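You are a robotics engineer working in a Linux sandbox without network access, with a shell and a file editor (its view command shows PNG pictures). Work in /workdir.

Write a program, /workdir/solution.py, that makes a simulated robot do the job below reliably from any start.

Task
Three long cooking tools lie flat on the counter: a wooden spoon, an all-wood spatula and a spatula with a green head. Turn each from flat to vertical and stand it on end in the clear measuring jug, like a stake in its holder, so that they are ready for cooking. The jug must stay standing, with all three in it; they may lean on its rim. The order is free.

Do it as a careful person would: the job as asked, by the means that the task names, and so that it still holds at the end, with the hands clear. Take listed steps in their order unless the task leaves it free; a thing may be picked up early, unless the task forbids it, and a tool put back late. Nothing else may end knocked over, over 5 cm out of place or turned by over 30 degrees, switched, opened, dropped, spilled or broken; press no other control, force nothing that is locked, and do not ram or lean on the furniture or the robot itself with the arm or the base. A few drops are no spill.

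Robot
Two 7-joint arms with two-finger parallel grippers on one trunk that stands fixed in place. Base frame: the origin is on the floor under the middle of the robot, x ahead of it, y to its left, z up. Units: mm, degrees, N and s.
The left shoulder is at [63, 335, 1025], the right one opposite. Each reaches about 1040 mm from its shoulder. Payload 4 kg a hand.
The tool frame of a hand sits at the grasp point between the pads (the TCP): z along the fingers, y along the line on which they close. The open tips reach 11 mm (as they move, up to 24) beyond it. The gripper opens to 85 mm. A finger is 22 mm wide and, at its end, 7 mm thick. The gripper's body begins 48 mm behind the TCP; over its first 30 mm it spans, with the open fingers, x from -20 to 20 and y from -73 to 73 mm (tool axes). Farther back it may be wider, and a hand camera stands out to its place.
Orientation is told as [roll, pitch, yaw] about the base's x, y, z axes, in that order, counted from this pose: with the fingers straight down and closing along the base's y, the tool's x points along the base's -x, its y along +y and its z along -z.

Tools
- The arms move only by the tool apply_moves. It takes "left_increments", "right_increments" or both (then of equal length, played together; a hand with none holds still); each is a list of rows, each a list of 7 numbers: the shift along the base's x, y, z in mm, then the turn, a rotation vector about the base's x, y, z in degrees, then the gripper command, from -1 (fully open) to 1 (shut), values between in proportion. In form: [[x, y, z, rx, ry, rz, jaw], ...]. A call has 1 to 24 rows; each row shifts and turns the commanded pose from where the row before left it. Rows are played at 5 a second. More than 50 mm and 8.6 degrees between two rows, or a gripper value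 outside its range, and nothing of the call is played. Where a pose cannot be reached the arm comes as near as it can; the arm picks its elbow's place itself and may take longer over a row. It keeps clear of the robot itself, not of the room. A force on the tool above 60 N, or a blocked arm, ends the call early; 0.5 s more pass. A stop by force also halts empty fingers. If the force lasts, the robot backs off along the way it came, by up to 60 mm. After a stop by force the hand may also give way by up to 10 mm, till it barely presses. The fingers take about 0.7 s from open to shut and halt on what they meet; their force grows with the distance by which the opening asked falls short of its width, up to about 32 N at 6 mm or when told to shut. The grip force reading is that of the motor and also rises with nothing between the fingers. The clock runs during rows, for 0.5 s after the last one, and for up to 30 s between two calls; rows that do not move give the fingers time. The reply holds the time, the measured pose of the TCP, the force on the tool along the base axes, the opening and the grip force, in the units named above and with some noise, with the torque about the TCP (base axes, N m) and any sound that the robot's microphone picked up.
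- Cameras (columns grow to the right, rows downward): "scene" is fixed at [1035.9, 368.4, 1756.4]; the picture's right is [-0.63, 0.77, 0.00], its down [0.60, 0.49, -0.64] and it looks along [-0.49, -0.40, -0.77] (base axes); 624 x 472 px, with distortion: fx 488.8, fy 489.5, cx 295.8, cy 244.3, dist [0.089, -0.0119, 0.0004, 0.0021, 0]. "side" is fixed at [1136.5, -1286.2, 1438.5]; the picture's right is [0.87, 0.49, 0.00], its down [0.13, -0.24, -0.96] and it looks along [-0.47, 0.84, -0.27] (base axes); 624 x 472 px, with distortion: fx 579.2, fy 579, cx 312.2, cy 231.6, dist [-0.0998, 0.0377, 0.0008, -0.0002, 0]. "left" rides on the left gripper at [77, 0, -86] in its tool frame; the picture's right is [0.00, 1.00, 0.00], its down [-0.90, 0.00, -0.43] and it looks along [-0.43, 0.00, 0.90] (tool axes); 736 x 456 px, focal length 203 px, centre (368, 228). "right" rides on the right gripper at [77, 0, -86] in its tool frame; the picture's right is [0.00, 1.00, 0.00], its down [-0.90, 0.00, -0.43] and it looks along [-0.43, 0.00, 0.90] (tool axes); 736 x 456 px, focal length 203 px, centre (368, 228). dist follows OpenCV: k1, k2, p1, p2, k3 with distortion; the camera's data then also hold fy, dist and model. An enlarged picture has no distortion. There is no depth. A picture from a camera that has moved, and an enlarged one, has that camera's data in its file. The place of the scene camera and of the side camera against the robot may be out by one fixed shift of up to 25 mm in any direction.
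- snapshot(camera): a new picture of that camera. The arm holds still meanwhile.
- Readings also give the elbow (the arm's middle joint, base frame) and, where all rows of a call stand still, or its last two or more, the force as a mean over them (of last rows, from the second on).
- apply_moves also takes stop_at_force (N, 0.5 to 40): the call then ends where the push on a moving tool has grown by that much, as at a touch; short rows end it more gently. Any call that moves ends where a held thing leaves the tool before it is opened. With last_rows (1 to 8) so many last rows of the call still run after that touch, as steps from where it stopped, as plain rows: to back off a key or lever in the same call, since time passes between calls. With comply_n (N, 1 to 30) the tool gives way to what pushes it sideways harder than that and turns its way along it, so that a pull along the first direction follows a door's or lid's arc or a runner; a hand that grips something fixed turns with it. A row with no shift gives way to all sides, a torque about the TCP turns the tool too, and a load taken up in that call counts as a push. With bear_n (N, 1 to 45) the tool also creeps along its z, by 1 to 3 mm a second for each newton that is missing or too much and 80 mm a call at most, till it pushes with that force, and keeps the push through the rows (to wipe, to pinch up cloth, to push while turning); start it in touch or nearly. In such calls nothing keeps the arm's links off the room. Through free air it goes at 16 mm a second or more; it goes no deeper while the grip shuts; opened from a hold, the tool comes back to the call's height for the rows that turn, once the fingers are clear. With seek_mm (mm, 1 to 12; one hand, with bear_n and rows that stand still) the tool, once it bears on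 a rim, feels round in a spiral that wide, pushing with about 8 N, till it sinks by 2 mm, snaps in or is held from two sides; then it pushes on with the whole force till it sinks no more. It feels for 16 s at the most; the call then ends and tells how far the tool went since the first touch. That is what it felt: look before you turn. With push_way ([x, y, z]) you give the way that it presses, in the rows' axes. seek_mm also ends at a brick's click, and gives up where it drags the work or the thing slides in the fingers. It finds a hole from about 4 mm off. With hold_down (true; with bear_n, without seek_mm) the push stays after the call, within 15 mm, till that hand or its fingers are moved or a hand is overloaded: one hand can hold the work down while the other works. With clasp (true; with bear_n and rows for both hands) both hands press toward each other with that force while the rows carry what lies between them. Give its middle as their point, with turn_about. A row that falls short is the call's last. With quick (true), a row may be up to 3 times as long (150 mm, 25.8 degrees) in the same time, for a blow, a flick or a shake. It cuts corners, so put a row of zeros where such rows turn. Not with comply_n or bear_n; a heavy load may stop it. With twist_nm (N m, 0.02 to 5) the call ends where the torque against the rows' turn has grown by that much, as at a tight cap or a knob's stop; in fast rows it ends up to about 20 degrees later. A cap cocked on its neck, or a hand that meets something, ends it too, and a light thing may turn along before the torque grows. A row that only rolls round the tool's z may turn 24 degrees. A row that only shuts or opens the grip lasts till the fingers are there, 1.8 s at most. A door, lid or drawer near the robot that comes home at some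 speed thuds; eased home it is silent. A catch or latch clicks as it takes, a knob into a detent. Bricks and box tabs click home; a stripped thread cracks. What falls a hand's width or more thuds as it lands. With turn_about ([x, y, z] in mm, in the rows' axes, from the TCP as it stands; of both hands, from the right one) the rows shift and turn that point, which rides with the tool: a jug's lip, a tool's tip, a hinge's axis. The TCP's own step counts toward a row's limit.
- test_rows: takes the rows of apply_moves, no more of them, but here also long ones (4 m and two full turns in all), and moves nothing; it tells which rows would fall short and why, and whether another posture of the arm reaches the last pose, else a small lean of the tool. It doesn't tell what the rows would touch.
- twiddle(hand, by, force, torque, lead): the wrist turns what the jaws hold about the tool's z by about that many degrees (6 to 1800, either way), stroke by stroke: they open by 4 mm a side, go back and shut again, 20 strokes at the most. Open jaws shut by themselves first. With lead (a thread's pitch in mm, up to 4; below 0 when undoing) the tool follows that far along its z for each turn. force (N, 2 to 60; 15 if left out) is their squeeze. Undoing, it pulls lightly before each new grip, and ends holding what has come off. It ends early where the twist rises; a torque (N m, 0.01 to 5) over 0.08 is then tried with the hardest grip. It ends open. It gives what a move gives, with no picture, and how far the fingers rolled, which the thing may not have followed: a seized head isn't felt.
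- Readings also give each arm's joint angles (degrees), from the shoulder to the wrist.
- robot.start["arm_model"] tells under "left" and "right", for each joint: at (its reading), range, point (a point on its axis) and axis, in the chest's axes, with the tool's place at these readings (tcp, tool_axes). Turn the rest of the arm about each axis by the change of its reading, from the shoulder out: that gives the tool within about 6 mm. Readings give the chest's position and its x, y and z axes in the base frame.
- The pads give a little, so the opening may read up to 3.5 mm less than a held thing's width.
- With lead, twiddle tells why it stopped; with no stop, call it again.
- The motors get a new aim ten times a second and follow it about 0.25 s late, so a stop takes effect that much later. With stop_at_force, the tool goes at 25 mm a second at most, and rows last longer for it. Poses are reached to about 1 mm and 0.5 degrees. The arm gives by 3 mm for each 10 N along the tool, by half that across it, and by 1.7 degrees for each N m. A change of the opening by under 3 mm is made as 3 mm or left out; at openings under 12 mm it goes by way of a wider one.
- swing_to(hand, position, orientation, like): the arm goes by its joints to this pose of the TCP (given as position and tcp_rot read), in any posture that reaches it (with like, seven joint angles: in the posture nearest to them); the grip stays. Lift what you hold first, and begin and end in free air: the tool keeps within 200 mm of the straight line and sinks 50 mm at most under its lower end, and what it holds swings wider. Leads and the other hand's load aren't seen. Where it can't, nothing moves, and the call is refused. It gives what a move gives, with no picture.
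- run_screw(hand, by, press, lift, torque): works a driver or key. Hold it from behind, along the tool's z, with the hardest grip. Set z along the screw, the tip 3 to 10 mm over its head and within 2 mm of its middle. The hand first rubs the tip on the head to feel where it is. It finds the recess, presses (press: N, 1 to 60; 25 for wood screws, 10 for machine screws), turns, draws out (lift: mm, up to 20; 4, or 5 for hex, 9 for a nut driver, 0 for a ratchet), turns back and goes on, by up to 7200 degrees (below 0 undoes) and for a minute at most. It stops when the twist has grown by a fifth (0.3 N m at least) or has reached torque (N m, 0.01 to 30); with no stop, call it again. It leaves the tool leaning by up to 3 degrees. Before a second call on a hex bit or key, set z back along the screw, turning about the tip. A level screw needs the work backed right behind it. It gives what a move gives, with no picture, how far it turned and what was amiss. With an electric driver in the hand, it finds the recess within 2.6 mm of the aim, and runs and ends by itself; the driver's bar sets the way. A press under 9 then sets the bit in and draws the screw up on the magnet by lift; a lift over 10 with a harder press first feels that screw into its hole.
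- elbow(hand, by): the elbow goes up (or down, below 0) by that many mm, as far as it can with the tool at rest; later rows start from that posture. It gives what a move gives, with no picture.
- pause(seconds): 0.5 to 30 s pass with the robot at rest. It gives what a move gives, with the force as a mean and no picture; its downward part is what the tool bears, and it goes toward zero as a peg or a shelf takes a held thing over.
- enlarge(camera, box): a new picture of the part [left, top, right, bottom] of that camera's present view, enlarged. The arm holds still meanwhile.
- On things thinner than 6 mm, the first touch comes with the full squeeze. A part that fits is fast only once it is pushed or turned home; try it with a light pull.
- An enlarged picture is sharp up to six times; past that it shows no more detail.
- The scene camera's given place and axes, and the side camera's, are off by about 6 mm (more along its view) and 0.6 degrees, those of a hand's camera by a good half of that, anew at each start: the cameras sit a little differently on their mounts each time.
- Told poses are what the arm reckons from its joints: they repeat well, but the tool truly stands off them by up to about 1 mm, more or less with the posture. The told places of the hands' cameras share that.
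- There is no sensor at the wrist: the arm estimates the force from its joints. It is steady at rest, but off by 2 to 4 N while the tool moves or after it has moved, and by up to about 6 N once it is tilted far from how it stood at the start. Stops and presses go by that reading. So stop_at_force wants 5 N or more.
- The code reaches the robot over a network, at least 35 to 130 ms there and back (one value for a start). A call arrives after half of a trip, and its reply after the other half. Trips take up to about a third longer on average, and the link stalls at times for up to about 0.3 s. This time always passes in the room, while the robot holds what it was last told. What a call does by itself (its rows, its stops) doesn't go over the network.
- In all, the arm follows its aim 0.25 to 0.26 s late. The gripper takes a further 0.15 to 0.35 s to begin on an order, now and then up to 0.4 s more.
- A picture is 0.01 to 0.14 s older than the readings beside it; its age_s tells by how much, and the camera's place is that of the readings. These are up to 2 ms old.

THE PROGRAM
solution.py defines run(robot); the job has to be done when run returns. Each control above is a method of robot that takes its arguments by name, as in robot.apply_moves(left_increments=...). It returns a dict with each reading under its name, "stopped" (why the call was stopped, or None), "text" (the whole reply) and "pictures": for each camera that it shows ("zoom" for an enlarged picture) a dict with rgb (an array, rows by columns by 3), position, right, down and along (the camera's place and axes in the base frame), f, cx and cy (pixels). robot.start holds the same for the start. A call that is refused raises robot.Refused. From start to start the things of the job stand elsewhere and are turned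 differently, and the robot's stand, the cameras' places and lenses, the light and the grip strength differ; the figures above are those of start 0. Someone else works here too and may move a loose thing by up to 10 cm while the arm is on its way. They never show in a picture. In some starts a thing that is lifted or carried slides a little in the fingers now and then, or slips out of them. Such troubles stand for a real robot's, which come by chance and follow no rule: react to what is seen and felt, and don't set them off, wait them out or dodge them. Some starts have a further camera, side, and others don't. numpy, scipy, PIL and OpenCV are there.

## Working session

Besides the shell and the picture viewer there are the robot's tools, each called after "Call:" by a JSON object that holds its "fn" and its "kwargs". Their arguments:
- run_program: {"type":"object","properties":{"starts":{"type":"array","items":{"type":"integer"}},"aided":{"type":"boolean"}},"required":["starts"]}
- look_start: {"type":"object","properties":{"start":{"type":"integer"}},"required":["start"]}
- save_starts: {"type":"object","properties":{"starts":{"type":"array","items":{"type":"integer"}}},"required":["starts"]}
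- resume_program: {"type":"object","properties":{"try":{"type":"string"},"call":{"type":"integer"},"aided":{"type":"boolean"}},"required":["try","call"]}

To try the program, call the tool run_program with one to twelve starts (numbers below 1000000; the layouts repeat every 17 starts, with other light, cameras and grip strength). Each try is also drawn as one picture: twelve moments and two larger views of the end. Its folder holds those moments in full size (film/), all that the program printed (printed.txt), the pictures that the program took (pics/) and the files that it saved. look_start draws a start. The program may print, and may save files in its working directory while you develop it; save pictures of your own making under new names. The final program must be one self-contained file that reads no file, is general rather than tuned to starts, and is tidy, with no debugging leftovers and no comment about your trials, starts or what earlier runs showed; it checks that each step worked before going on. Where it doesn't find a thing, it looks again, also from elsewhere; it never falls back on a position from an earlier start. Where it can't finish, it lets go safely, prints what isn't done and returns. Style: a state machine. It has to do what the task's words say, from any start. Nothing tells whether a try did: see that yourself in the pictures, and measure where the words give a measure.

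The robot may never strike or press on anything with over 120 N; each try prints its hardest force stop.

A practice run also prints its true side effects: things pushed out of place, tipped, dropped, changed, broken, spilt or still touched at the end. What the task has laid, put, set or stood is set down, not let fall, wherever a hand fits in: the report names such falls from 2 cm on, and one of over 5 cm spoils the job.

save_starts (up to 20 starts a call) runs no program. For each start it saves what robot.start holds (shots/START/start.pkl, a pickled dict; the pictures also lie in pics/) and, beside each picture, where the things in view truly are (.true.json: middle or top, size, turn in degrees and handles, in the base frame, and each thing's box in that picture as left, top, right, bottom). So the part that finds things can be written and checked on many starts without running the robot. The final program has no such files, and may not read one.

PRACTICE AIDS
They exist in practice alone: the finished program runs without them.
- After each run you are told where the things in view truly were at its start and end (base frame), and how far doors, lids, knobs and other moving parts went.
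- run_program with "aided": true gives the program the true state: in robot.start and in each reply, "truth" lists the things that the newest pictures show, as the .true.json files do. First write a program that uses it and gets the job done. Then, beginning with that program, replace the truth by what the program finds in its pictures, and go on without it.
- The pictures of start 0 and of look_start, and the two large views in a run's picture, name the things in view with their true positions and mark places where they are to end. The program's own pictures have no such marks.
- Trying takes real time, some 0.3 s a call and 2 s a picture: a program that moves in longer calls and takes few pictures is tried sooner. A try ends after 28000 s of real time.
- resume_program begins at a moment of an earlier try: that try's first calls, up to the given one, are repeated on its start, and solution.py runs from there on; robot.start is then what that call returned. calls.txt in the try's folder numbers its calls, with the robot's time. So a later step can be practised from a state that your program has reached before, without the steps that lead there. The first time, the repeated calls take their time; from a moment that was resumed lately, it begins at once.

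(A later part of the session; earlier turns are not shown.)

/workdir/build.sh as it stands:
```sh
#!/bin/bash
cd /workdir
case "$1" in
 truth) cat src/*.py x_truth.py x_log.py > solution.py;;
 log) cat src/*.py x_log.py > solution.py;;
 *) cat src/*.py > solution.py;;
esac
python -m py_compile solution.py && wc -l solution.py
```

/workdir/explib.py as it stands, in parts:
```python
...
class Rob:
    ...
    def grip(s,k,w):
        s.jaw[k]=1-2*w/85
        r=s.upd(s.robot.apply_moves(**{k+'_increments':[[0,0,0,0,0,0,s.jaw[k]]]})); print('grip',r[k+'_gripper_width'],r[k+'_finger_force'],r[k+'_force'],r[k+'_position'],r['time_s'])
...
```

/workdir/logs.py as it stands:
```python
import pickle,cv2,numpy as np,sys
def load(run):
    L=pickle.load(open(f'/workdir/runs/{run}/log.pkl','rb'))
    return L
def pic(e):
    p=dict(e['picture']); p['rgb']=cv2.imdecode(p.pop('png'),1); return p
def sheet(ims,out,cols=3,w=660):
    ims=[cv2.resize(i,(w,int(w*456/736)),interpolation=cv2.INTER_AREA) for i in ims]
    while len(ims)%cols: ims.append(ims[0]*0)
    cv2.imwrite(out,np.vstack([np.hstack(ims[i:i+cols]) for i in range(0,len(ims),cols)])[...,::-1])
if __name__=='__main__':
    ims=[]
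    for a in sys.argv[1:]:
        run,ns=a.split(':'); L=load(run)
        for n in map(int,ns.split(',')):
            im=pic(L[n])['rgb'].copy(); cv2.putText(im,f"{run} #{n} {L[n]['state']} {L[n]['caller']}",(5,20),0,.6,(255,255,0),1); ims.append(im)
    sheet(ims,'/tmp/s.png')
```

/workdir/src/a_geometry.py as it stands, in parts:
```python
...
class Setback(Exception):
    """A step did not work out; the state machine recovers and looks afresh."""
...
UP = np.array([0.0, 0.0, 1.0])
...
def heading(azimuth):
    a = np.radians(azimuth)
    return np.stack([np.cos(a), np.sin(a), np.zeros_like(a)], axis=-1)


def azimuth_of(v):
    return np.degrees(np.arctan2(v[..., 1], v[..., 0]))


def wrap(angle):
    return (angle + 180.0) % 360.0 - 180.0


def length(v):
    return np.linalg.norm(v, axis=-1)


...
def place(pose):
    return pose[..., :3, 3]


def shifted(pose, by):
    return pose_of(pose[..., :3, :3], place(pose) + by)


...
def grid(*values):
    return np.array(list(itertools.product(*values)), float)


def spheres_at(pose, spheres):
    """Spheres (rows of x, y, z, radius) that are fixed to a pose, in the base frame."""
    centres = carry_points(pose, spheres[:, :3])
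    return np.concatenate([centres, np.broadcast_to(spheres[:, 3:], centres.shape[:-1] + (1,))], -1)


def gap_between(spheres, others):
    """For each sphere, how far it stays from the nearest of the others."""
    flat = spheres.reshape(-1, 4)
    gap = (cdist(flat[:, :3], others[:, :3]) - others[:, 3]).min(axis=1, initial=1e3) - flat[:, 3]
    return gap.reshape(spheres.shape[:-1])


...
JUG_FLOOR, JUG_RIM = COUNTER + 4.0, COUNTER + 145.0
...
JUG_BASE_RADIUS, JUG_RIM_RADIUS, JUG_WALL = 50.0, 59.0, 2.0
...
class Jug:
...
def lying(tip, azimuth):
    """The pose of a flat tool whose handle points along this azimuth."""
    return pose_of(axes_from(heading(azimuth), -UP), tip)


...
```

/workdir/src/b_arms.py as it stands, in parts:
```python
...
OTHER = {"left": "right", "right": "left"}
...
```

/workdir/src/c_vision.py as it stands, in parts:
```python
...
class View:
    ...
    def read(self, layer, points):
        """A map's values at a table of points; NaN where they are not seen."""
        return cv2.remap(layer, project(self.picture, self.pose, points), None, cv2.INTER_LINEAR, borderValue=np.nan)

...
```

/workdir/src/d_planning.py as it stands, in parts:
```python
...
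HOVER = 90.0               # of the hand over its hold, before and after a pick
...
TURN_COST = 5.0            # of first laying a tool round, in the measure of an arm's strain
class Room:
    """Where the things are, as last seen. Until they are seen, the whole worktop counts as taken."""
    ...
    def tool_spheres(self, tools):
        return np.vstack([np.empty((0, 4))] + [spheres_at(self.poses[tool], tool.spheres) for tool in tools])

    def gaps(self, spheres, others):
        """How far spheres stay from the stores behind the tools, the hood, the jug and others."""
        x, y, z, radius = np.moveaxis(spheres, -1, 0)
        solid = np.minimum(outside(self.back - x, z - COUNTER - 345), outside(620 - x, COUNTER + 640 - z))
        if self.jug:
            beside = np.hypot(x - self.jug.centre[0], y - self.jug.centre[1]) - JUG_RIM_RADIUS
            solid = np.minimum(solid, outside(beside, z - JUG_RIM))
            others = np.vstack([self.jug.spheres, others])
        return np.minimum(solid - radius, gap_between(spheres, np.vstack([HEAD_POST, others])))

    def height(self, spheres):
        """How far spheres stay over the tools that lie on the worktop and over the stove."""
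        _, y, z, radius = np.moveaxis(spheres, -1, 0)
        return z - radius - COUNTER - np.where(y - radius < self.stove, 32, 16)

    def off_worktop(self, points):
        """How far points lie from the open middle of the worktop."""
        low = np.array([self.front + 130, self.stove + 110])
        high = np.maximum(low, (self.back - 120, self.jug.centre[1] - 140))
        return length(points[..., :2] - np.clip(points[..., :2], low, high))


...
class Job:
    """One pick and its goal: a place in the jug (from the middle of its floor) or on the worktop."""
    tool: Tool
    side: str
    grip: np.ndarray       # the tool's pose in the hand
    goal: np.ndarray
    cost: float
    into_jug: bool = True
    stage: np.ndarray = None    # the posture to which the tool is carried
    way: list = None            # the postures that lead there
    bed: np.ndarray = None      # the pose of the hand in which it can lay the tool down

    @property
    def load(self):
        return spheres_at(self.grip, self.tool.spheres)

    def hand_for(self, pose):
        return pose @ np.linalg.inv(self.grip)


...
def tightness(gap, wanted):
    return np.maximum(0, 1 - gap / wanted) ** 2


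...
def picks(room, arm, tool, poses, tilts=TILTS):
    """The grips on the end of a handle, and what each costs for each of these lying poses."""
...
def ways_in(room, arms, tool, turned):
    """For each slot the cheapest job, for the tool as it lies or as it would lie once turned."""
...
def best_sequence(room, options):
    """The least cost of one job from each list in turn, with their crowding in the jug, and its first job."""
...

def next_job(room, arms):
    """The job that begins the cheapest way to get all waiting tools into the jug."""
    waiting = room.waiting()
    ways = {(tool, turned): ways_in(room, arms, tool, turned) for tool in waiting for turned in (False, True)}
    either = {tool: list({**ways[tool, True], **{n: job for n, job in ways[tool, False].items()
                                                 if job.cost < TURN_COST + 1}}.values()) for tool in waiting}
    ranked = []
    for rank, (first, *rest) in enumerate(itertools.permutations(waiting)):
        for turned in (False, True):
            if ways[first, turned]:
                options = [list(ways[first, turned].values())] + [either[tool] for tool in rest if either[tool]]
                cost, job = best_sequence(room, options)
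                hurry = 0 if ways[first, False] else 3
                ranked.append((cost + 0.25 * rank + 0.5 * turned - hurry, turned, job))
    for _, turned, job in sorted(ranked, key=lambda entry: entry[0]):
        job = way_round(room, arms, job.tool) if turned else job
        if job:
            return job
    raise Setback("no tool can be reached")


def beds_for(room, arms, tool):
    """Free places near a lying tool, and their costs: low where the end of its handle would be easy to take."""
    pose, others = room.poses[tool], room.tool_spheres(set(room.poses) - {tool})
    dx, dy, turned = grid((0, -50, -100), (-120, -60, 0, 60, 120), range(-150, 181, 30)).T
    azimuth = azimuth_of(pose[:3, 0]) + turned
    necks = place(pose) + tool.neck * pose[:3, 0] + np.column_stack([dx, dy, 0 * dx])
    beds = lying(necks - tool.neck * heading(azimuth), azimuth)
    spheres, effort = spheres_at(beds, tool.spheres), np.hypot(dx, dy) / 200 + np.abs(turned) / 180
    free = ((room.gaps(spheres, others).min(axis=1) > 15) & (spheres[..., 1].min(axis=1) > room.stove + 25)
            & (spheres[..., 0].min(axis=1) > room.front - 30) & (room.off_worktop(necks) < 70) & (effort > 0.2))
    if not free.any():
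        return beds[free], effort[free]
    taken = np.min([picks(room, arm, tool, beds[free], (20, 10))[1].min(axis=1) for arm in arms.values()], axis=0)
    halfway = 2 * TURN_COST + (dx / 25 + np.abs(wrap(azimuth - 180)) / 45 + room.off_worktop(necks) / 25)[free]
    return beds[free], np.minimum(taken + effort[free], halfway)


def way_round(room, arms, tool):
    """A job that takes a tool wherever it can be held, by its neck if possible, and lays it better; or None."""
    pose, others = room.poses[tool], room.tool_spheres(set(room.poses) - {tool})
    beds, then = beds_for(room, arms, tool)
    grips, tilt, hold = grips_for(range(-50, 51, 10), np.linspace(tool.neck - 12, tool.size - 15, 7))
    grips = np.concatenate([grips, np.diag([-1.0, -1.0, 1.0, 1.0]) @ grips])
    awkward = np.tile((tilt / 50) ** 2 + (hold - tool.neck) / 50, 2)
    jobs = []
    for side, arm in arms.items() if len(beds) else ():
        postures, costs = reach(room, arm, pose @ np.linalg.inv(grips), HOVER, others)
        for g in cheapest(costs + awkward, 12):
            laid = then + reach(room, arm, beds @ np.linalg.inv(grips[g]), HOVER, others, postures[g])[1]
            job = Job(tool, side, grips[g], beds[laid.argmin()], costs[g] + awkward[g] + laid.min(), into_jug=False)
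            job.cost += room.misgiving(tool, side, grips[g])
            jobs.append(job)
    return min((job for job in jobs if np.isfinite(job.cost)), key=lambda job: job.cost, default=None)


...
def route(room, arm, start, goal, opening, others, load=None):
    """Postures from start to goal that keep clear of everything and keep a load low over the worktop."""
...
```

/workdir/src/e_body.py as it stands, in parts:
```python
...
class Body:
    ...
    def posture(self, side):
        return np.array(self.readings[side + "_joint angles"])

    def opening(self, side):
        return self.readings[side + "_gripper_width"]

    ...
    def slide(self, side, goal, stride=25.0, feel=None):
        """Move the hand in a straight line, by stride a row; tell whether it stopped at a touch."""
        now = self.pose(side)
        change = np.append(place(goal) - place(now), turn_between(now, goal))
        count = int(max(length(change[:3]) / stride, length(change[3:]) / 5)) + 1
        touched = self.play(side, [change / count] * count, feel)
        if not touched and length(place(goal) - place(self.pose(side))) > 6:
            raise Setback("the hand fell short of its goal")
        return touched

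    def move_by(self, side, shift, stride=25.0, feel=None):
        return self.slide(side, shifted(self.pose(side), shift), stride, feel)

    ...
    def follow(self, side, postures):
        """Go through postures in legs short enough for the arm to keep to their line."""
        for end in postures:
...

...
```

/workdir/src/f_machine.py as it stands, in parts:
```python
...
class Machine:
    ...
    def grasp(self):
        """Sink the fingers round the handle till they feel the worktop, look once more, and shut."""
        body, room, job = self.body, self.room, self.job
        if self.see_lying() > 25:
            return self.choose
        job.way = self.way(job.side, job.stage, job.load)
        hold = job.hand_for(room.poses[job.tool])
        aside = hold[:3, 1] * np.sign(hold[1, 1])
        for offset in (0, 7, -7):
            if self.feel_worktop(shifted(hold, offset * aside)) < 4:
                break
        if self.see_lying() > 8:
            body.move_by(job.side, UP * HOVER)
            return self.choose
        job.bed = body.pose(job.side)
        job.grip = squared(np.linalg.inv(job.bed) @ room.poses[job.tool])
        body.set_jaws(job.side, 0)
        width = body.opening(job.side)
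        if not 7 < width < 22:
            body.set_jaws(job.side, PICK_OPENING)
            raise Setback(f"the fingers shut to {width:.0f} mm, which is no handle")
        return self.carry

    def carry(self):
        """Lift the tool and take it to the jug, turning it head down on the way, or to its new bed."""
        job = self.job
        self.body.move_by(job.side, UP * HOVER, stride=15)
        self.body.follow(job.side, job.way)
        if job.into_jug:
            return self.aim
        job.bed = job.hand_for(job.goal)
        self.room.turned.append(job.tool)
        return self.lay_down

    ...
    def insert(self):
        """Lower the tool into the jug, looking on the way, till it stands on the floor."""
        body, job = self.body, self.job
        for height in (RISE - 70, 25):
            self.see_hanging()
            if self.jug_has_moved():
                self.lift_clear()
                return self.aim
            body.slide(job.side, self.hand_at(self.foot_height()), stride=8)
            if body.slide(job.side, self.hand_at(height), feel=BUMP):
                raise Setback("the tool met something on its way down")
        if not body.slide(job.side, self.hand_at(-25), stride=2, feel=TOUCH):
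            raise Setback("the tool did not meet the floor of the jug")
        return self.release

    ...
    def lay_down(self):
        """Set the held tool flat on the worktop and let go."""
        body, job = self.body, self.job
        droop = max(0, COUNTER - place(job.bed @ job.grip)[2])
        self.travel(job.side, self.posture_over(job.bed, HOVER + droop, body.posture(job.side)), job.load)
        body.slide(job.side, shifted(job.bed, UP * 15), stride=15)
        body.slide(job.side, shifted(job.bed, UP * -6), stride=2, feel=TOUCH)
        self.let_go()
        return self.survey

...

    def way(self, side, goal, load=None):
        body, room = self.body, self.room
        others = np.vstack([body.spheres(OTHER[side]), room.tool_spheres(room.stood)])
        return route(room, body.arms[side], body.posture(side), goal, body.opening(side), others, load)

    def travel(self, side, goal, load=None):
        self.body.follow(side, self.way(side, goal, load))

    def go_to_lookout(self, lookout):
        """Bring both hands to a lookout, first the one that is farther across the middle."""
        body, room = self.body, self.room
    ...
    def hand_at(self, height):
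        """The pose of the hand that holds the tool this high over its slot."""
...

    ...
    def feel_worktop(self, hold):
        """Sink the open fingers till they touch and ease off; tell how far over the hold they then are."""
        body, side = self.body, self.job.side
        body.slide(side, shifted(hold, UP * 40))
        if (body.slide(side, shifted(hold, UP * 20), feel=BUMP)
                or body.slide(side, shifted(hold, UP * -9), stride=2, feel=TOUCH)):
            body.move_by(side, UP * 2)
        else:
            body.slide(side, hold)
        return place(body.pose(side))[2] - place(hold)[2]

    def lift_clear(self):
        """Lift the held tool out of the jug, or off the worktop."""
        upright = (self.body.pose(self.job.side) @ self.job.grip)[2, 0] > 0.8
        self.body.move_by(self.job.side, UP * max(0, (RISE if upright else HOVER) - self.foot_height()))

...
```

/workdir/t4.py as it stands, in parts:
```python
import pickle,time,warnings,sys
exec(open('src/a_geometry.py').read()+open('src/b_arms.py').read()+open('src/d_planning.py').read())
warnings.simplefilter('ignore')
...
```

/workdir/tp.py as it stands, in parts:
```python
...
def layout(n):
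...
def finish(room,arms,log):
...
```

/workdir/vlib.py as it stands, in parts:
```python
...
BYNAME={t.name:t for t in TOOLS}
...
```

View /workdir/runs/012_start47/film.png

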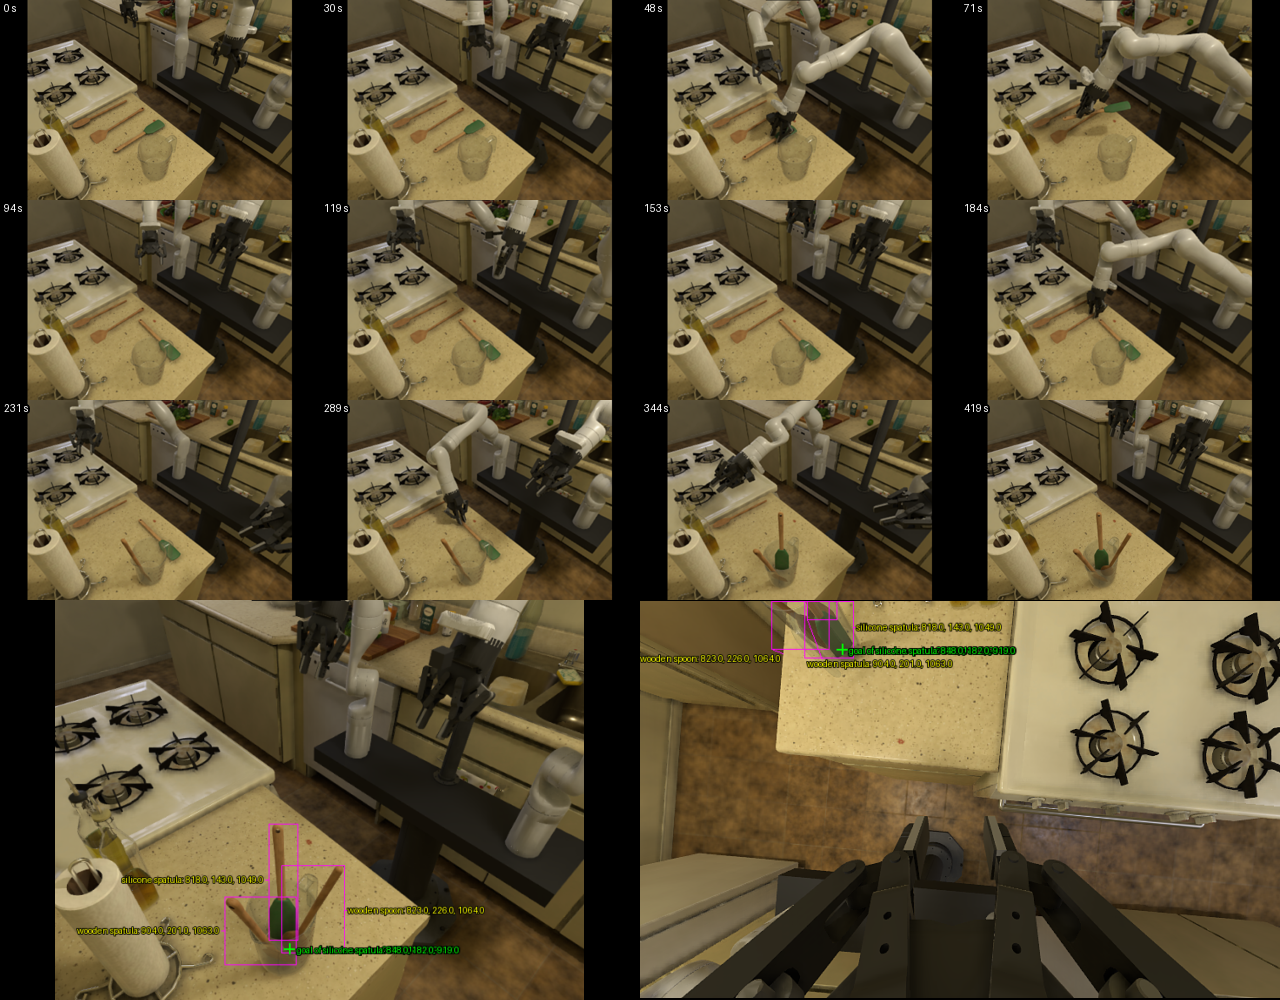

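```bash
cd /workdir && grep -v -E "  pic |search_lying" runs/012_start47/trace.txt | cut -c1-130 | sed -n '120,300p' | grep -v swing_to | grep -v -e '->' ; grep -n "  pic " runs/012_start47/trace.txt | head -12; python logs.py 012_start47:0,2,3,4,5,6
```

```text
    * find_jug (array([822., 206.]), np.float64(174.0)) q 0.4
INSERT 205.8
    * find_held a 20.0 was 20.8 tip [-205.   -0.   98.] was [-202.    0.  100.] q 0.37
    * find_jug (array([822., 206.]), np.float64(171.0)) q 0.44
      apply_moves left 207.1 [ 866.  198. 1310.] [ 11.  39. -10.  31.  24.  54. -19.] off 1 F [5.0, 3.3, -0.5] w 12.5  
      apply_moves left 210.3 [ 866.  200. 1240.] [ 10.  35.  -8.  50.  27.  39. -26.] off 3 F [4.2, 0.7, 1.5] w 12.5  
    * find_held a 20.2 was 20.0 tip [-203.   -0.   98.] was [-205.   -0.   98.] q 0.37
    * find_jug (array([822., 205.]), np.float64(171.0)) q 0.49
      apply_moves left 211.5 [ 866.  200. 1240.] [ 10.  36.  -8.  49.  26.  40. -26.] off 1 F [4.7, 3.4, -0.4] w 12.5  
      apply_moves left 214.9 [ 865.  201. 1168.] [ 12.  35.  -2.  62.  30.  27. -33.] off 3 F [3.9, 2.9, 0.5] w 12.5  
      apply_moves left 218.1 [ 866.  201. 1152.] [ 13.  36.  -0.  65.  30.  23. -35.] off 24 F [4.7, 2.5, 3.0] w 12.5 stopped in r
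RELEASE 218.1
      apply_moves left 219.5 [ 866.  201. 1152.] [ 13.  36.  -0.  65.  30.  23. -35.] off 1 F [4.6, 2.8, 1.4] w 39.9  
      apply_moves left 221.2 [ 801.  201. 1190.] [ 16.  26.   2.  75.  31.  24. -37.] off 5 F [4.4, 2.1, -1.1] w 39.9  
    * find_jug (array([823., 204.]), np.float64(180.0)) q 0.47
    * fit_standing wooden spatula q 0.46
CHOOSE 221.2
   green spatula right a=20 g=240 facing=60 lean=-120 cost=1.9 
APPROACH 221.2
      apply_moves right 231.0 [ 773. -248. 1248.] [-18.  37.  -3.  54. -67.  71.  84.] off 1 F [0.1, 1.9, 1.5] w 39.9  
GRASP 243.9
    * see_lying 2.3 q 0.57
      apply_moves right 246.0 [682. -23. 982.] [  18.   52.    2.   40.  -21.   81. -109.] off 3 F [-0.1, -0.2, 1.5] w 39.9  
      apply_moves right 247.4 [681. -23. 960.] [  19.   52.    2.   43.  -21.   78. -108.] off 1 F [0.9, 1.4, 2.2] w 39.9  
      apply_moves right 250.8 [682. -22. 940.] [  18.   53.    0.   45.  -19.   75. -108.] off 14 F [-1.7, 0.2, 7.5] w 40.3  
  SETBACK the hand fell short of its goal
RECOVER 250.8
      apply_moves right 251.6 [682. -22. 940.] [  18.   53.    0.   45.  -19.   75. -108.] off 1 F [-1.8, 0.1, 7.5] w 40.3  
      apply_moves right 252.9 [ 681.  -23. 1024.] [  18.   53.    1.   31.  -19.   89. -112.] off 4 F [0.0, 0.6, 0.5] w 39.9  
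SURVEY 252.9
    * find_jug (array([827., 198.]), np.float64(168.0)) q 0.49
    * fit_standing wooden spatula q 0.15
CHOOSE 265.0
   green spatula right a=30 g=244 facing=45 lean=-135 cost=2.8 
APPROACH 265.0
      apply_moves right 274.2 [ 467. -153. 1260.] [ 26.   3.  -5.  69.  11.  85. -25.] off 1 F [-1.0, 1.3, 0.3] w 39.9  
GRASP 279.7
    * see_lying 2.7 q 0.55
      apply_moves right 281.7 [680. -27. 982.] [  14.   49.   -0.   51.  -30.   73. -100.] off 3 F [0.5, 0.1, 1.9] w 39.9  
      apply_moves right 283.1 [680. -27. 961.] [ 14.  50.   0.  53. -30.  70. -99.] off 1 F [-1.3, 1.5, 3.6] w 39.9  
      apply_moves right 286.7 [681. -28. 940.] [ 13.  51.  -0.  55. -31.  68. -97.] off 15 F [0.7, -1.1, 3.6] w 39.9 stopped in ro
      apply_moves right 287.5 [680. -27. 942.] [ 13.  51.  -0.  55. -31.  68. -97.] off 1 F [-0.2, 0.8, 1.2] w 39.9  
    * see_lying 0.5 q 0.46
      apply_moves right 289.0 [680. -28. 942.] [ 13.  51.  -0.  55. -31.  68. -97.] off 1 F [-0.1, 0.7, 1.3] w 16.8  
CARRY 289.0
      apply_moves right 291.1 [ 680.  -28. 1032.] [  14.   48.    1.   42.  -30.   81. -104.] off 7 F [-1.0, -0.3, -0.6] w 16.5  
AIM 306.1
    * find_held a 30.7 was 30.1 tip [-203.    0.  145.] was [-200.   -0.  140.] q 0.4
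    * find_jug (array([852., 182.]), np.float64(192.0)) q 0.48
INSERT 311.4
    * find_held a 30.9 was 30.7 tip [-201.    0.  144.] was [-203.    0.  145.] q 0.33
    * find_jug (array([852., 182.]), np.float64(192.0)) q 0.52
      apply_moves right 313.3 [ 790.  119. 1325.] [  36.   43.   39.   33.  115.  -49. -142.] off 1 F [-0.5, 0.2, 0.9] w 16.5  
      apply_moves right 316.7 [ 788.  120. 1254.] [  38.   40.   33.   50.  109.  -40. -125.] off 3 F [0.7, 2.0, 2.4] w 16.5  
    * find_held a 30.7 was 30.9 tip [-202.    0.  144.] was [-201.    0.  144.] q 0.4
    * find_jug (array([852., 182.]), np.float64(192.0)) q 0.51
      apply_moves right 317.9 [ 790.  118. 1254.] [  38.   40.   33.   51.  108.  -39. -124.] off 1 F [-0.9, 1.3, 1.0] w 16.5  
      apply_moves right 321.2 [ 790.  118. 1183.] [  37.   41.   25.   62.   97.  -32. -106.] off 3 F [0.7, 1.9, 2.3] w 18.2  
      apply_moves right 324.9 [ 789.  118. 1163.] [ 36.  41.  23.  64.  93. -30. -99.] off 24 F [-0.5, 2.4, 4.6] w 18.5 stopped in
RELEASE 324.9
      apply_moves right 326.0 [ 789.  119. 1163.] [  36.   41.   23.   64.   94.  -30. -100.] off 1 F [-0.7, 1.3, 3.0] w 40.3  
      apply_moves right 327.5 [ 739.   69. 1189.] [ 35.  31.  22.  77.  91. -31. -92.] off 5 F [0.8, 0.8, 1.1] w 40.3  
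    * find_jug (array([853., 182.]), np.float64(0.0)) q 0.54
    * fit_standing wooden spatula q 0.35
    * fit_standing green spatula q 0.18
CHOOSE 327.5
   wooden spoon right a=10 g=254 facing=30 lean=120 cost=2.4 
APPROACH 327.5
      apply_moves right 336.3 [ 740.   69. 1189.] [ 35.  31.  22.  77.  92. -31. -93.] off 1 F [-0.2, 0.7, 1.7] w 34.3  
GRASP 351.6
    * see_lying 2.9 q 0.49
      apply_moves right 354.0 [ 682. -204.  982.] [  1.  43. -26.  59.  23.  72. 152.] off 3 F [-0.2, 0.1, 0.2] w 34.3  
      apply_moves right 355.4 [ 682. -203.  960.] [  1.  44. -26.  62.  23.  69. 151.] off 1 F [-1.3, 1.0, 1.4] w 34.3  
      apply_moves right 358.9 [ 682. -203.  940.] [  1.  45. -26.  64.  24.  66. 150.] off 15 F [0.1, -1.0, 2.4] w 34.3 stopped in
      apply_moves right 359.8 [ 682. -203.  942.] [  1.  45. -26.  64.  24.  66. 150.] off 1 F [-0.1, 0.6, 0.8] w 34.3  
    * see_lying 1.6 q 0.3
      apply_moves right 361.2 [ 682. -203.  941.] [  1.  45. -26.  64.  24.  66. 150.] off 1 F [0.0, 1.1, 1.4] w 12.5  
CARRY 361.2
      apply_moves right 363.0 [ 682. -203. 1031.] [  2.  42. -27.  52.  22.  80. 154.] off 6 F [-1.8, 1.3, -0.4] w 12.5  
AIM 374.3
    * find_held a 9.9 was 10.3 tip [-246.   -0.   64.] was [-246.    0.   66.] q 0.46
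    * find_jug (array([849., 180.]), np.float64(195.0)) q 0.6
INSERT 383.3
    * find_held a 9.5 was 9.9 tip [-248.   -0.   63.] was [-246.   -0.   64.] q 0.5
    * find_jug (array([851., 180.]), np.float64(195.0)) q 0.58
      apply_moves right 385.3 [ 795.  236. 1331.] [  43.   52.    3.   21. -154.  -31.  167.] off 1 F [0.1, 0.6, 1.5] w 12.5  
      apply_moves right 388.6 [ 794.  236. 1263.] [  46.   48.   10.   41. -142.  -15.  147.] off 3 F [-0.1, 1.6, 2.8] w 12.5  
    * find_held a 9.5 was 9.5 tip [-247.   -0.   63.] was [-248.   -0.   63.] q 0.49
    * find_jug (array([852., 180.]), np.float64(198.0)) q 0.59
      apply_moves right 389.7 [ 794.  236. 1263.] [  46.   48.   10.   40. -142.  -16.  148.] off 1 F [0.7, 0.3, 0.1] w 12.5  
      apply_moves right 393.3 [ 795.  236. 1190.] [  54.   51.   31.   52. -139.   -2.  129.] off 3 F [0.3, 2.6, 0.8] w 12.5  
      apply_moves right 396.8 [ 794.  236. 1169.] [  58.   53.   40.   55. -141.    2.  124.] off 24 F [0.0, 1.2, 3.9] w 12.5 stop
RELEASE 396.8
      apply_moves right 398.1 [ 795.  235. 1169.] [  57.   53.   37.   55. -140.    1.  125.] off 1 F [0.8, 0.7, 2.6] w 39.9  
      apply_moves right 399.9 [ 730.  199. 1181.] [  71.   48.   56.   75. -145.   12.  123.] off 6 F [0.1, 0.9, 1.5] w 39.9  
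    * find_jug (array([852., 180.]), np.float64(198.0)) q 0.6
    * fit_standing wooden spatula q 0.32
    * fit_standing green spatula q 0.09
    * fit_standing wooden spoon q 0.33
CHOOSE 399.9
SURVEY 399.9
    * find_jug (array([854., 184.]), np.float64(195.0)) q 0.4
    * fit_standing wooden spatula q 0.0
    * fit_standing green spatula q 0.09
    * fit_standing wooden spoon q 0.07
REPORT 419.2
10:      pic 0 {'camera': 'left', 'box': [229, 0, 623, 279]}
11:      pic 1 {'camera': 'right', 'box': [102, 0, 497, 277]}
31:      pic 2 {'camera': 'left', 'box': [300, 117, 433, 449]}
37:      pic 3 {'camera': 'left', 'box': [255, 44, 476, 456]}
48:      pic 4 {'camera': 'left', 'box': [284, 175, 450, 456]}
54:      pic 5 {'camera': 'left', 'box': [200, 123, 535, 456]}
75:      pic 6 {'camera': 'left', 'box': [226, 0, 621, 279]}
76:      pic 7 {'camera': 'right', 'box': [102, 0, 499, 278]}
97:      pic 8 {'camera': 'left', 'box': [250, 0, 485, 309]}
112:      pic 9 {'camera': 'left', 'box': [227, 0, 623, 279]}
113:      pic 10 {'camera': 'right', 'box': [104, 0, 500, 278]}
134:      pic 11 {'camera': 'left', 'box': [250, 0, 486, 309]}
```

View /tmp/s.png

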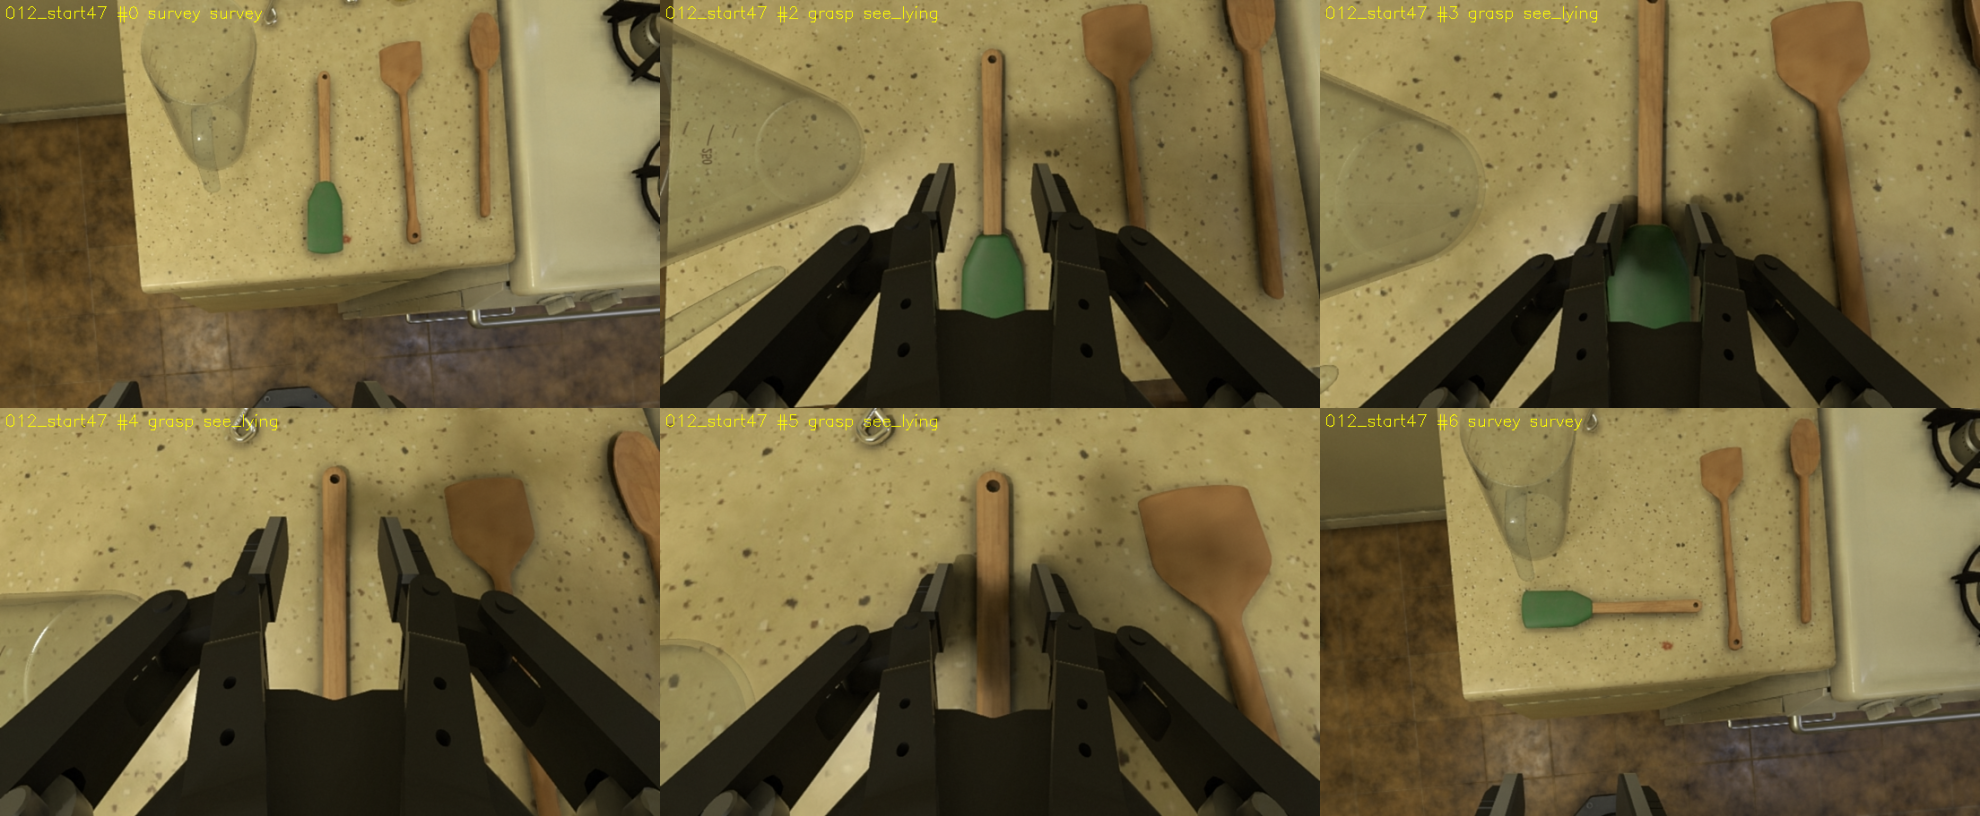

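```bash
cd /workdir && cat /tmp/p1.txt /tmp/p3.txt; pkill -f tp.py; pkill -f tp.py; python - <<'E'
def sub(f,a,b):
    s=open(f).read(); assert s.count(a)==1,(f,a,s.count(a)); open(f,'w').write(s.replace(a,b))
f='src/d_planning.py'
s=open(f).read()
a=s.index('def next_job('); b=s.index('def way_round(')
s=s[:a]+'''def next_job(room, arms):
    """The job that begins the cheapest way to get all waiting tools into the jug."""
    waiting = room.waiting()
    ways = {(tool, turned): ways_in(room, arms, tool, turned) for tool in waiting for turned in (False, True)}
    either = {tool: list({**ways[tool, True], **{n: job for n, job in ways[tool, False].items()
                                                 if job.cost < TURN_COST + 1}}.values()) for tool in waiting}
    turns, ranked = {tool: way_round(room, arms, tool) for tool in waiting}, []
    for rank, (first, *rest) in enumerate(itertools.permutations(waiting)):
        later = [either[tool] for tool in rest if either[tool]]
        if ways[first, False]:
            cost, job = best_sequence(room, [list(ways[first, False].values())] + later)
            ranked.append((cost + 0.25 * rank, job))
        if ways[first, True] and turns[first]:
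            cost, _ = best_sequence(room, [list(ways[first, True].values())] + later)
            ranked.append((cost + turns[first].cost - (0 if ways[first, False] else 3), turns[first]))
    if not ranked:
        raise Setback("no tool can be reached")
    return min(ranked, key=lambda entry: entry[0])[1]


def beds_for(room, arms, tool):
    """Free places for a lying tool from which it is easy to take, or that bring it nearer, and their costs."""
    pose = room.poses[tool]
    dx, dy, turned = grid((0, -50, -100), (0, -60, 60, -120, 120), range(0, 360, 30)).T
    azimuth = azimuth_of(pose[:3, 0]) + turned
    necks = place(pose) + tool.neck * pose[:3, 0] + np.column_stack([dx, dy, 0 * dx])
    beds = lying(necks - tool.neck * heading(azimuth), azimuth)
    spheres, gap = spheres_at(beds, tool.spheres), room.clear_above(tool, beds)
    effort = np.hypot(dx, dy) / 200 + np.abs(wrap(turned)) / 180
    free = ((gap > 15) & (spheres[..., 1].min(axis=1) > room.stove + 25) & (effort > 0.2)
            & (spheres[..., 0].min(axis=1) > room.front - 30) & (room.off_worktop(necks) < 70))
    if not free.any():
        return beds[free], effort[free]
    taken = np.min([picks(room, arm, tool, beds[free], (20, 10))[1].min(axis=1) for arm in arms.values()], axis=0)
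    awry = dx / 25 + np.abs(wrap(azimuth - 180)) / 45 + room.off_worktop(necks) / 25
    halfway = np.where(awry < awry[0] - 1, 3 * TURN_COST + awry - awry[0], np.inf)
    return beds[free], np.minimum(taken + effort[free], halfway[free]) + 4 * tightness(gap[free], 60)


'''+s[b:]
open(f,'w').write(s)
sub(f,'''    def height(self, spheres):''','''    def clear_above(self, tool, poses):
        """How far a tool stays from everything else as it rises from these lying poses."""
        column = np.hstack([spheres_at(shifted(poses, UP * z), tool.spheres) for z in np.linspace(0, HOVER, 4)])
        return self.gaps(column, self.tool_spheres(set(self.poses) - {tool})).min(axis=1)

    def height(self, spheres):''')
sub(f,'''    way: list = None            # the postures that lead there
''','')
f='src/f_machine.py'
sub(f,'''        job.way = self.way(job.side, job.stage, job.load)
''','')
sub(f,'''        job = self.job
        self.body.move_by(job.side, UP * HOVER, stride=15)
        self.body.follow(job.side, job.way)
''','''        job = self.job
        self.draw_out()
        self.body.move_by(job.side, UP * HOVER, stride=15)
        self.travel(job.side, job.stage, job.load)
''')
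sub(f,'''    def way(self, side, goal, load=None):
        body, room = self.body, self.room
        others = np.vstack([body.spheres(OTHER[side]), room.tool_spheres(room.stood)])
        return route(room, body.arms[side], body.posture(side), goal, body.opening(side), others, load)

    def travel(self, side, goal, load=None):
        self.body.follow(side, self.way(side, goal, load))
''','''    def travel(self, side, goal, load=None):
        body, room = self.body, self.room
        others = np.vstack([body.spheres(OTHER[side]), room.tool_spheres(room.stood)])
        body.follow(side, route(room, body.arms[side], body.posture(side), goal, body.opening(side), others, load))
''')
sub(f,'''    def lift_clear(self):''','''    def draw_out(self):
        """Slide the held tool aside if the jug is in the way of lifting it."""
        room, job = self.room, self.job
        shifts = np.vstack([np.zeros(3), *(out * heading(np.arange(0, 360, 30)) for out in (15, 30, 45, 60))])
        gaps = room.clear_above(job.tool, shifted(room.poses[job.tool], shifts))
        best = (5 * tightness(gaps, 8) + length(shifts) / 60).argmin()
        if best:
            self.body.move_by(job.side, shifts[best] + 2 * UP, stride=8)

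    def lift_clear(self):''')
sub(f,"shifted(hold, UP * -9), stride=2","shifted(hold, UP * -16), stride=2.5")
sub(f,"shifted(job.bed, UP * -6), stride=2","shifted(job.bed, UP * -14), stride=2.5")
sub(f,"self.hand_at(-25), stride=2,","self.hand_at(-30), stride=2.5,")
f='src/e_body.py'
sub(f,'''        if not touched and length(place(goal) - place(self.pose(side))) > 6:
            raise Setback("the hand fell short of its goal")
        return touched
''','''        held_up = length(place(goal) - place(self.pose(side))) > 6
        if held_up and not feel:
            raise Setback("the hand fell short of its goal")
        return touched or held_up
''')
E
cat > tp4.py <<'E'
from tp import *
bad=[b for f in sys.argv[1:] for b in pickle.load(open(f,'rb'))] if len(sys.argv)>1 else [(n,None,[]) for n in range(17)]
for n,poses,stood in bad:
    room,arms,d=layout(n)
    if poses: room.poses={BYNAME[k]:p for k,p in poses.items()}; room.stood=[BYNAME[k] for k in stood]
    g=[round(float(room.clear_above(t,room.poses[t][None])[0])) for t in room.waiting()]
    t0=time.time(); log=[]; ok=finish(room,arms,log); print('==',n,ok,round(time.time()-t0),g,[(j.tool.name[:10],j.side[0],round(float(j.cost),1))+(() if j.into_jug else (round(np.linalg.inv(j.grip)[0,3]),round(np.degrees(np.arctan2(-j.grip[2,0],j.grip[0,0]))),round(azimuth_of(j.goal[:3,0])))) for j in log])
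E
(timeout 500 python tp4.py > /tmp/a.txt & timeout 500 python tp4.py bad_a.pkl /tmp/bad0.pkl > /tmp/b.txt; wait); cat /tmp/a.txt /tmp/b.txt
```

```text
== 0 True 5 [39, 24, 115] [('green spat', 'l', 0.1), ('wooden spa', 'r', 0.3), ('wooden spo', 'r', 3.8)]
== 1 True 6 [51, 41, 23] [('wooden spa', 'r', 2.6), ('green spat', 'r', 0.2), ('wooden spo', 'r', 1.5)]
== 2 True 4 [57, 44, 43] [('wooden spa', 'r', 4.9), ('green spat', 'l', 1.4), ('wooden spo', 'r', 0.9)]
== 3 True 7 [40, 40, 24] [('wooden spa', 'r', 1.2), ('green spat', 'l', 0.2), ('wooden spo', 'r', 0.6)]
== 4 True 5 [39, 32, 23] [('green spat', 'l', 0.1), ('wooden spa', 'r', 0.3), ('wooden spo', 'r', 0.9)]
== 5 True 6 [23, 25, 24] [('green spat', 'l', 0.1), ('wooden spa', 'r', 0.1), ('wooden spo', 'r', 0.8)]
== 6 True 5 [40, 40, 25] [('green spat', 'l', 0.2), ('wooden spa', 'r', 0.1), ('wooden spo', 'r', 4.2, 96, -10, 108), ('wooden spo', 'r', 1.8)]
== 7 True 6 [40, 25, 24] [('green spat', 'l', 0.1), ('wooden spa', 'r', 0.2), ('wooden spo', 'r', 0.9)]
== 8 True 5 [64, 44, 43] [('green spat', 'l', 1.4), ('wooden spa', 'r', 0.2), ('wooden spo', 'r', 1.2)]
== 9 True 4 [40, 49, 24] [('green spat', 'l', 0.1), ('wooden spo', 'r', 0.8), ('wooden spa', 'r', 3.4, 90, -20, 85), ('wooden spa', 'l', 2.9)]
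== 10 True 5 [29, 24, 41] [('green spat', 'l', 0.1), ('wooden spa', 'r', 0.2), ('wooden spo', 'r', 0.4)]
== 11 True 4 [74, 44, 43] [('green spat', 'l', 1.9), ('wooden spa', 'r', 0.3), ('wooden spo', 'r', 2.3)]
== 12 True 5 [57, 48, 25] [('green spat', 'l', 0.1), ('wooden spa', 'r', 0.1), ('wooden spo', 'r', 3.2)]
== 13 True 4 [81, 54, 23] [('wooden spa', 'l', 0.9), ('wooden spo', 'r', 1.1), ('green spat', 'l', 2.2, 101, -30, -94), ('green spat', 'r', 1.4)]
== 14 True 4 [63, 47, 24] [('green spat', 'l', 0.3), ('wooden spa', 'r', 0.3), ('wooden spo', 'r', 0.7)]
== 15 True 7 [47, 24, 54] [('green spat', 'r', 1.5, 109, -10, 109), ('green spat', 'l', 0.5), ('wooden spa', 'r', 4.5), ('wooden spo', 'r', 1.9)]
== 16 True 4 [85, 74, 23] [('green spat', 'l', 0.1), ('wooden spa', 'r', 3.7), ('wooden spo', 'r', 1.5)]
== 0 False 3 [46, 24, 115] [('wooden spa', 'l', 0.6), ('wooden spo', 'r', 3.8)]
== 0 False 4 [21, 24, 115] [('wooden spa', 'l', 0.6), ('wooden spo', 'r', 3.8)]
== 6 True 2 [26] [('wooden spo', 'r', 5.9, 96, -10, 108), ('wooden spo', 'r', 3.4)]
== 8 True 6 [13, 44, 43] [('wooden spa', 'l', 2.1), ('green spat', 'r', 1.7, 96, -40, 82), ('green spat', 'l', 0.6), ('wooden spo', 'r', 1.1)]
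== 12 True 6 [15, 48, 25] [('wooden spa', 'r', 0.1), ('wooden spo', 'r', 2.9), ('green spat', 'r', 8.2, 269, 140, 180), ('green spat', 'r', 0.6)]
== 7 True 10 [-53, 25, 24] [('green spat', 'r', 2.8, 144, 160, -150), ('green spat', 'l', 0.4), ('wooden spa', 'r', 0.2), ('wooden spo', 'r', 0.9)]
== 13 True 5 [91, -25, 23] [('wooden spo', 'r', 0.7), ('wooden spa', 'r', 0.9, 115, 140, 180), ('wooden spa', 'r', 0.7), ('green spat', 'l', 3.8, 101, -30, -94), ('green spat', 'r', 16.6)]
== 13 True 1 [80] [('green spat', 'r', 4.4, 199, 140, -124), ('green spat', 'r', 0.9)]
== 13 True 2 [5] [('green spat', 'l', 5.6, 143, -40, -94), ('green spat', 'r', 1.5)]
== 15 True 5 [13, 24, 54] [('wooden spa', 'r', 5.0), ('wooden spo', 'r', 1.9), ('green spat', 'l', 6.8, 264, 30, 139), ('green spat', 'r', 0.3)]
== 0 False 3 [14, 24, 115] [('wooden spa', 'l', 0.6), ('wooden spo', 'r', 3.8)]
== 10 False 4 [-39, 24, 41] [('wooden spa', 'l', 0.5), ('wooden spo', 'r', 0.2)]cat: /tmp/p3.txt: No such file or directory
```

```bash
cd /workdir && python - <<'E'
def sub(f,a,b):
    s=open(f).read(); assert s.count(a)==1,(f,a,s.count(a)); open(f,'w').write(s.replace(a,b))
f='src/d_planning.py'
sub(f,'''    def clear_above(self, tool, poses):
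        """How far a tool stays from everything else as it rises from these lying poses."""''','''    def clear_above(self, tool, poses, others):
        """How far a tool stays from the jug, the stores and other tools as it rises from these lying poses."""''')
sub(f,"return self.gaps(column, self.tool_spheres(set(self.poses) - {tool})).min(axis=1)","return self.gaps(column, self.tool_spheres(others)).min(axis=1)")
sub(f,"room.clear_above(tool, beds)","room.clear_above(tool, beds, set(room.poses) - {tool})")
sub(f,'''            beside = np.hypot(x - self.jug.centre[0], y - self.jug.centre[1]) - JUG_RIM_RADIUS
''','''            wall = np.interp(z, (JUG_FLOOR, JUG_RIM), (JUG_BASE_RADIUS, JUG_RIM_RADIUS))
            beside = np.hypot(x - self.jug.centre[0], y - self.jug.centre[1]) - wall
''')
sub('src/f_machine.py',"shifted(room.poses[job.tool], shifts))","shifted(room.poses[job.tool], shifts), room.stood)")
sub('tp4.py',"room.poses[t][None])","room.poses[t][None],[])")
E
cat > tdisp.py <<'E'
"""moves between successive sightings of a lying tool, by the program's own estimates"""
from vlib import *
for f in sorted(glob.glob('/workdir/runs/*/log.pkl')):
    run=f.split('/')[-2]
    if run<sys.argv[1]: continue
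    L=logs.load(run); prev={}
    for n,e in enumerate(L):
        if e['state']in('aim','insert') or not e['jug']: continue
        for k,p in e['poses'].items():
            if k in e['stood']: continue
            t=BYNAME[k]; c=place(p)+p[:3,0]*t.size/2; a=azimuth_of(p[:3,0])
            if k in prev and length(c-prev[k][0])>30 and abs(wrap(a-prev[k][1]))<4:
                R=Room(); R.back=2000; R.jug=Jug(*e['jug']); sp=spheres_at(p,t.spheres); R.poses={BYNAME[o]:q for o,q in e['poses'].items()}
                print(run,k,prev[k][0][:2].round(),'by',(c-prev[k][0])[:2].round(),'jug gap',round(R.gaps(sp,R.tool_spheres([])).min()),'tool gap',round(gap_between(sp,R.tool_spheres([BYNAME[o] for o in e['poses'] if o!=k and o not in e['stood']])).min()))
            prev[k]=c,a
E
python tdisp.py 007; ./build.sh log;  (nohup sh -c 'timeout 1000 python tp.py 0 18 0 > /tmp/p0.txt 2>&1; timeout 700 python tp.py 0 9 50 > /tmp/p2.txt 2>&1' >/dev/null 2>&1 &) ; (nohup sh -c 'timeout 1000 python tp.py 1 18 0 > /tmp/p1.txt 2>&1; timeout 700 python tp.py 1 9 50 > /tmp/p3.txt 2>&1' >/dev/null 2>&1 &)
```

```text
007_start1 green spatula [586.  -1.] by [60. -9.] jug gap 96 tool gap 46
007_start9 green spatula [753. 102.] by [ 21. -82.] jug gap 211 tool gap 21
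008_start1 green spatula [586.  -0.] by [94. 11.] jug gap 76 tool gap 77
008_start15 wooden spatula [ 673. -136.] by [35. 53.] jug gap 176 tool gap 2
009_start26 wooden spoon [ 753. -120.] by [-64.  10.] jug gap 327 tool gap 44
009_start32 green spatula [642.   1.] by [ 54. -23.] jug gap 96 tool gap 27
009_start33 wooden spatula [ 652. -106.] by [71. 30.] jug gap 116 tool gap 110
011_start37 wooden spatula [585. -48.] by [103. -17.] jug gap 250 tool gap 50
011_start38 green spatula [721.  90.] by [65. 20.] jug gap 42 tool gap 122
012_start35 wooden spatula [ 613. -110.] by [  9. -30.] jug gap 200 tool gap 32
012_start36 wooden spatula [ 692. -116.] by [ 53. -27.] jug gap 256 tool gap 15
012_start40 wooden spoon [ 766. -199.] by [86. 18.] jug gap 266 tool gap 59
012_start40 wooden spoon [ 852. -180.] by [-39.  13.] jug gap 251 tool gap 49
012_start43 wooden spatula [713. -27.] by [ 2. 64.] jug gap 201 tool gap 25
012_start43 wooden spatula [714.  35.] by [  3. -56.] jug gap 257 tool gap 56
012_start43 wooden spatula [716. -23.] by [ 3. 65.] jug gap 198 tool gap 23
012_start43 wooden spatula [718.  39.] by [  3. -55.] jug gap 253 tool gap 66
012_start43 wooden spatula [720. -18.] by [ 1. 66.] jug gap 190 tool gap 20
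012_start43 wooden spatula [720.  45.] by [  2. -56.] jug gap 248 tool gap 73
012_start43 wooden spatula [720. -12.] by [ 7. 63.] jug gap 186 tool gap 16
012_start43 wooden spatula [727.  50.] by [ -1. -56.] jug gap 242 tool gap 70
012_start44 green spatula [716.  50.] by [ 80. -21.] jug gap 72 tool gap 29
012_start47 green spatula [743.  34.] by [53. -0.] jug gap 101 tool gap 82
012_start49 green spatula [642.   0.] by [ 72. -26.] jug gap 104 tool gap 32
1369 solution.py
```

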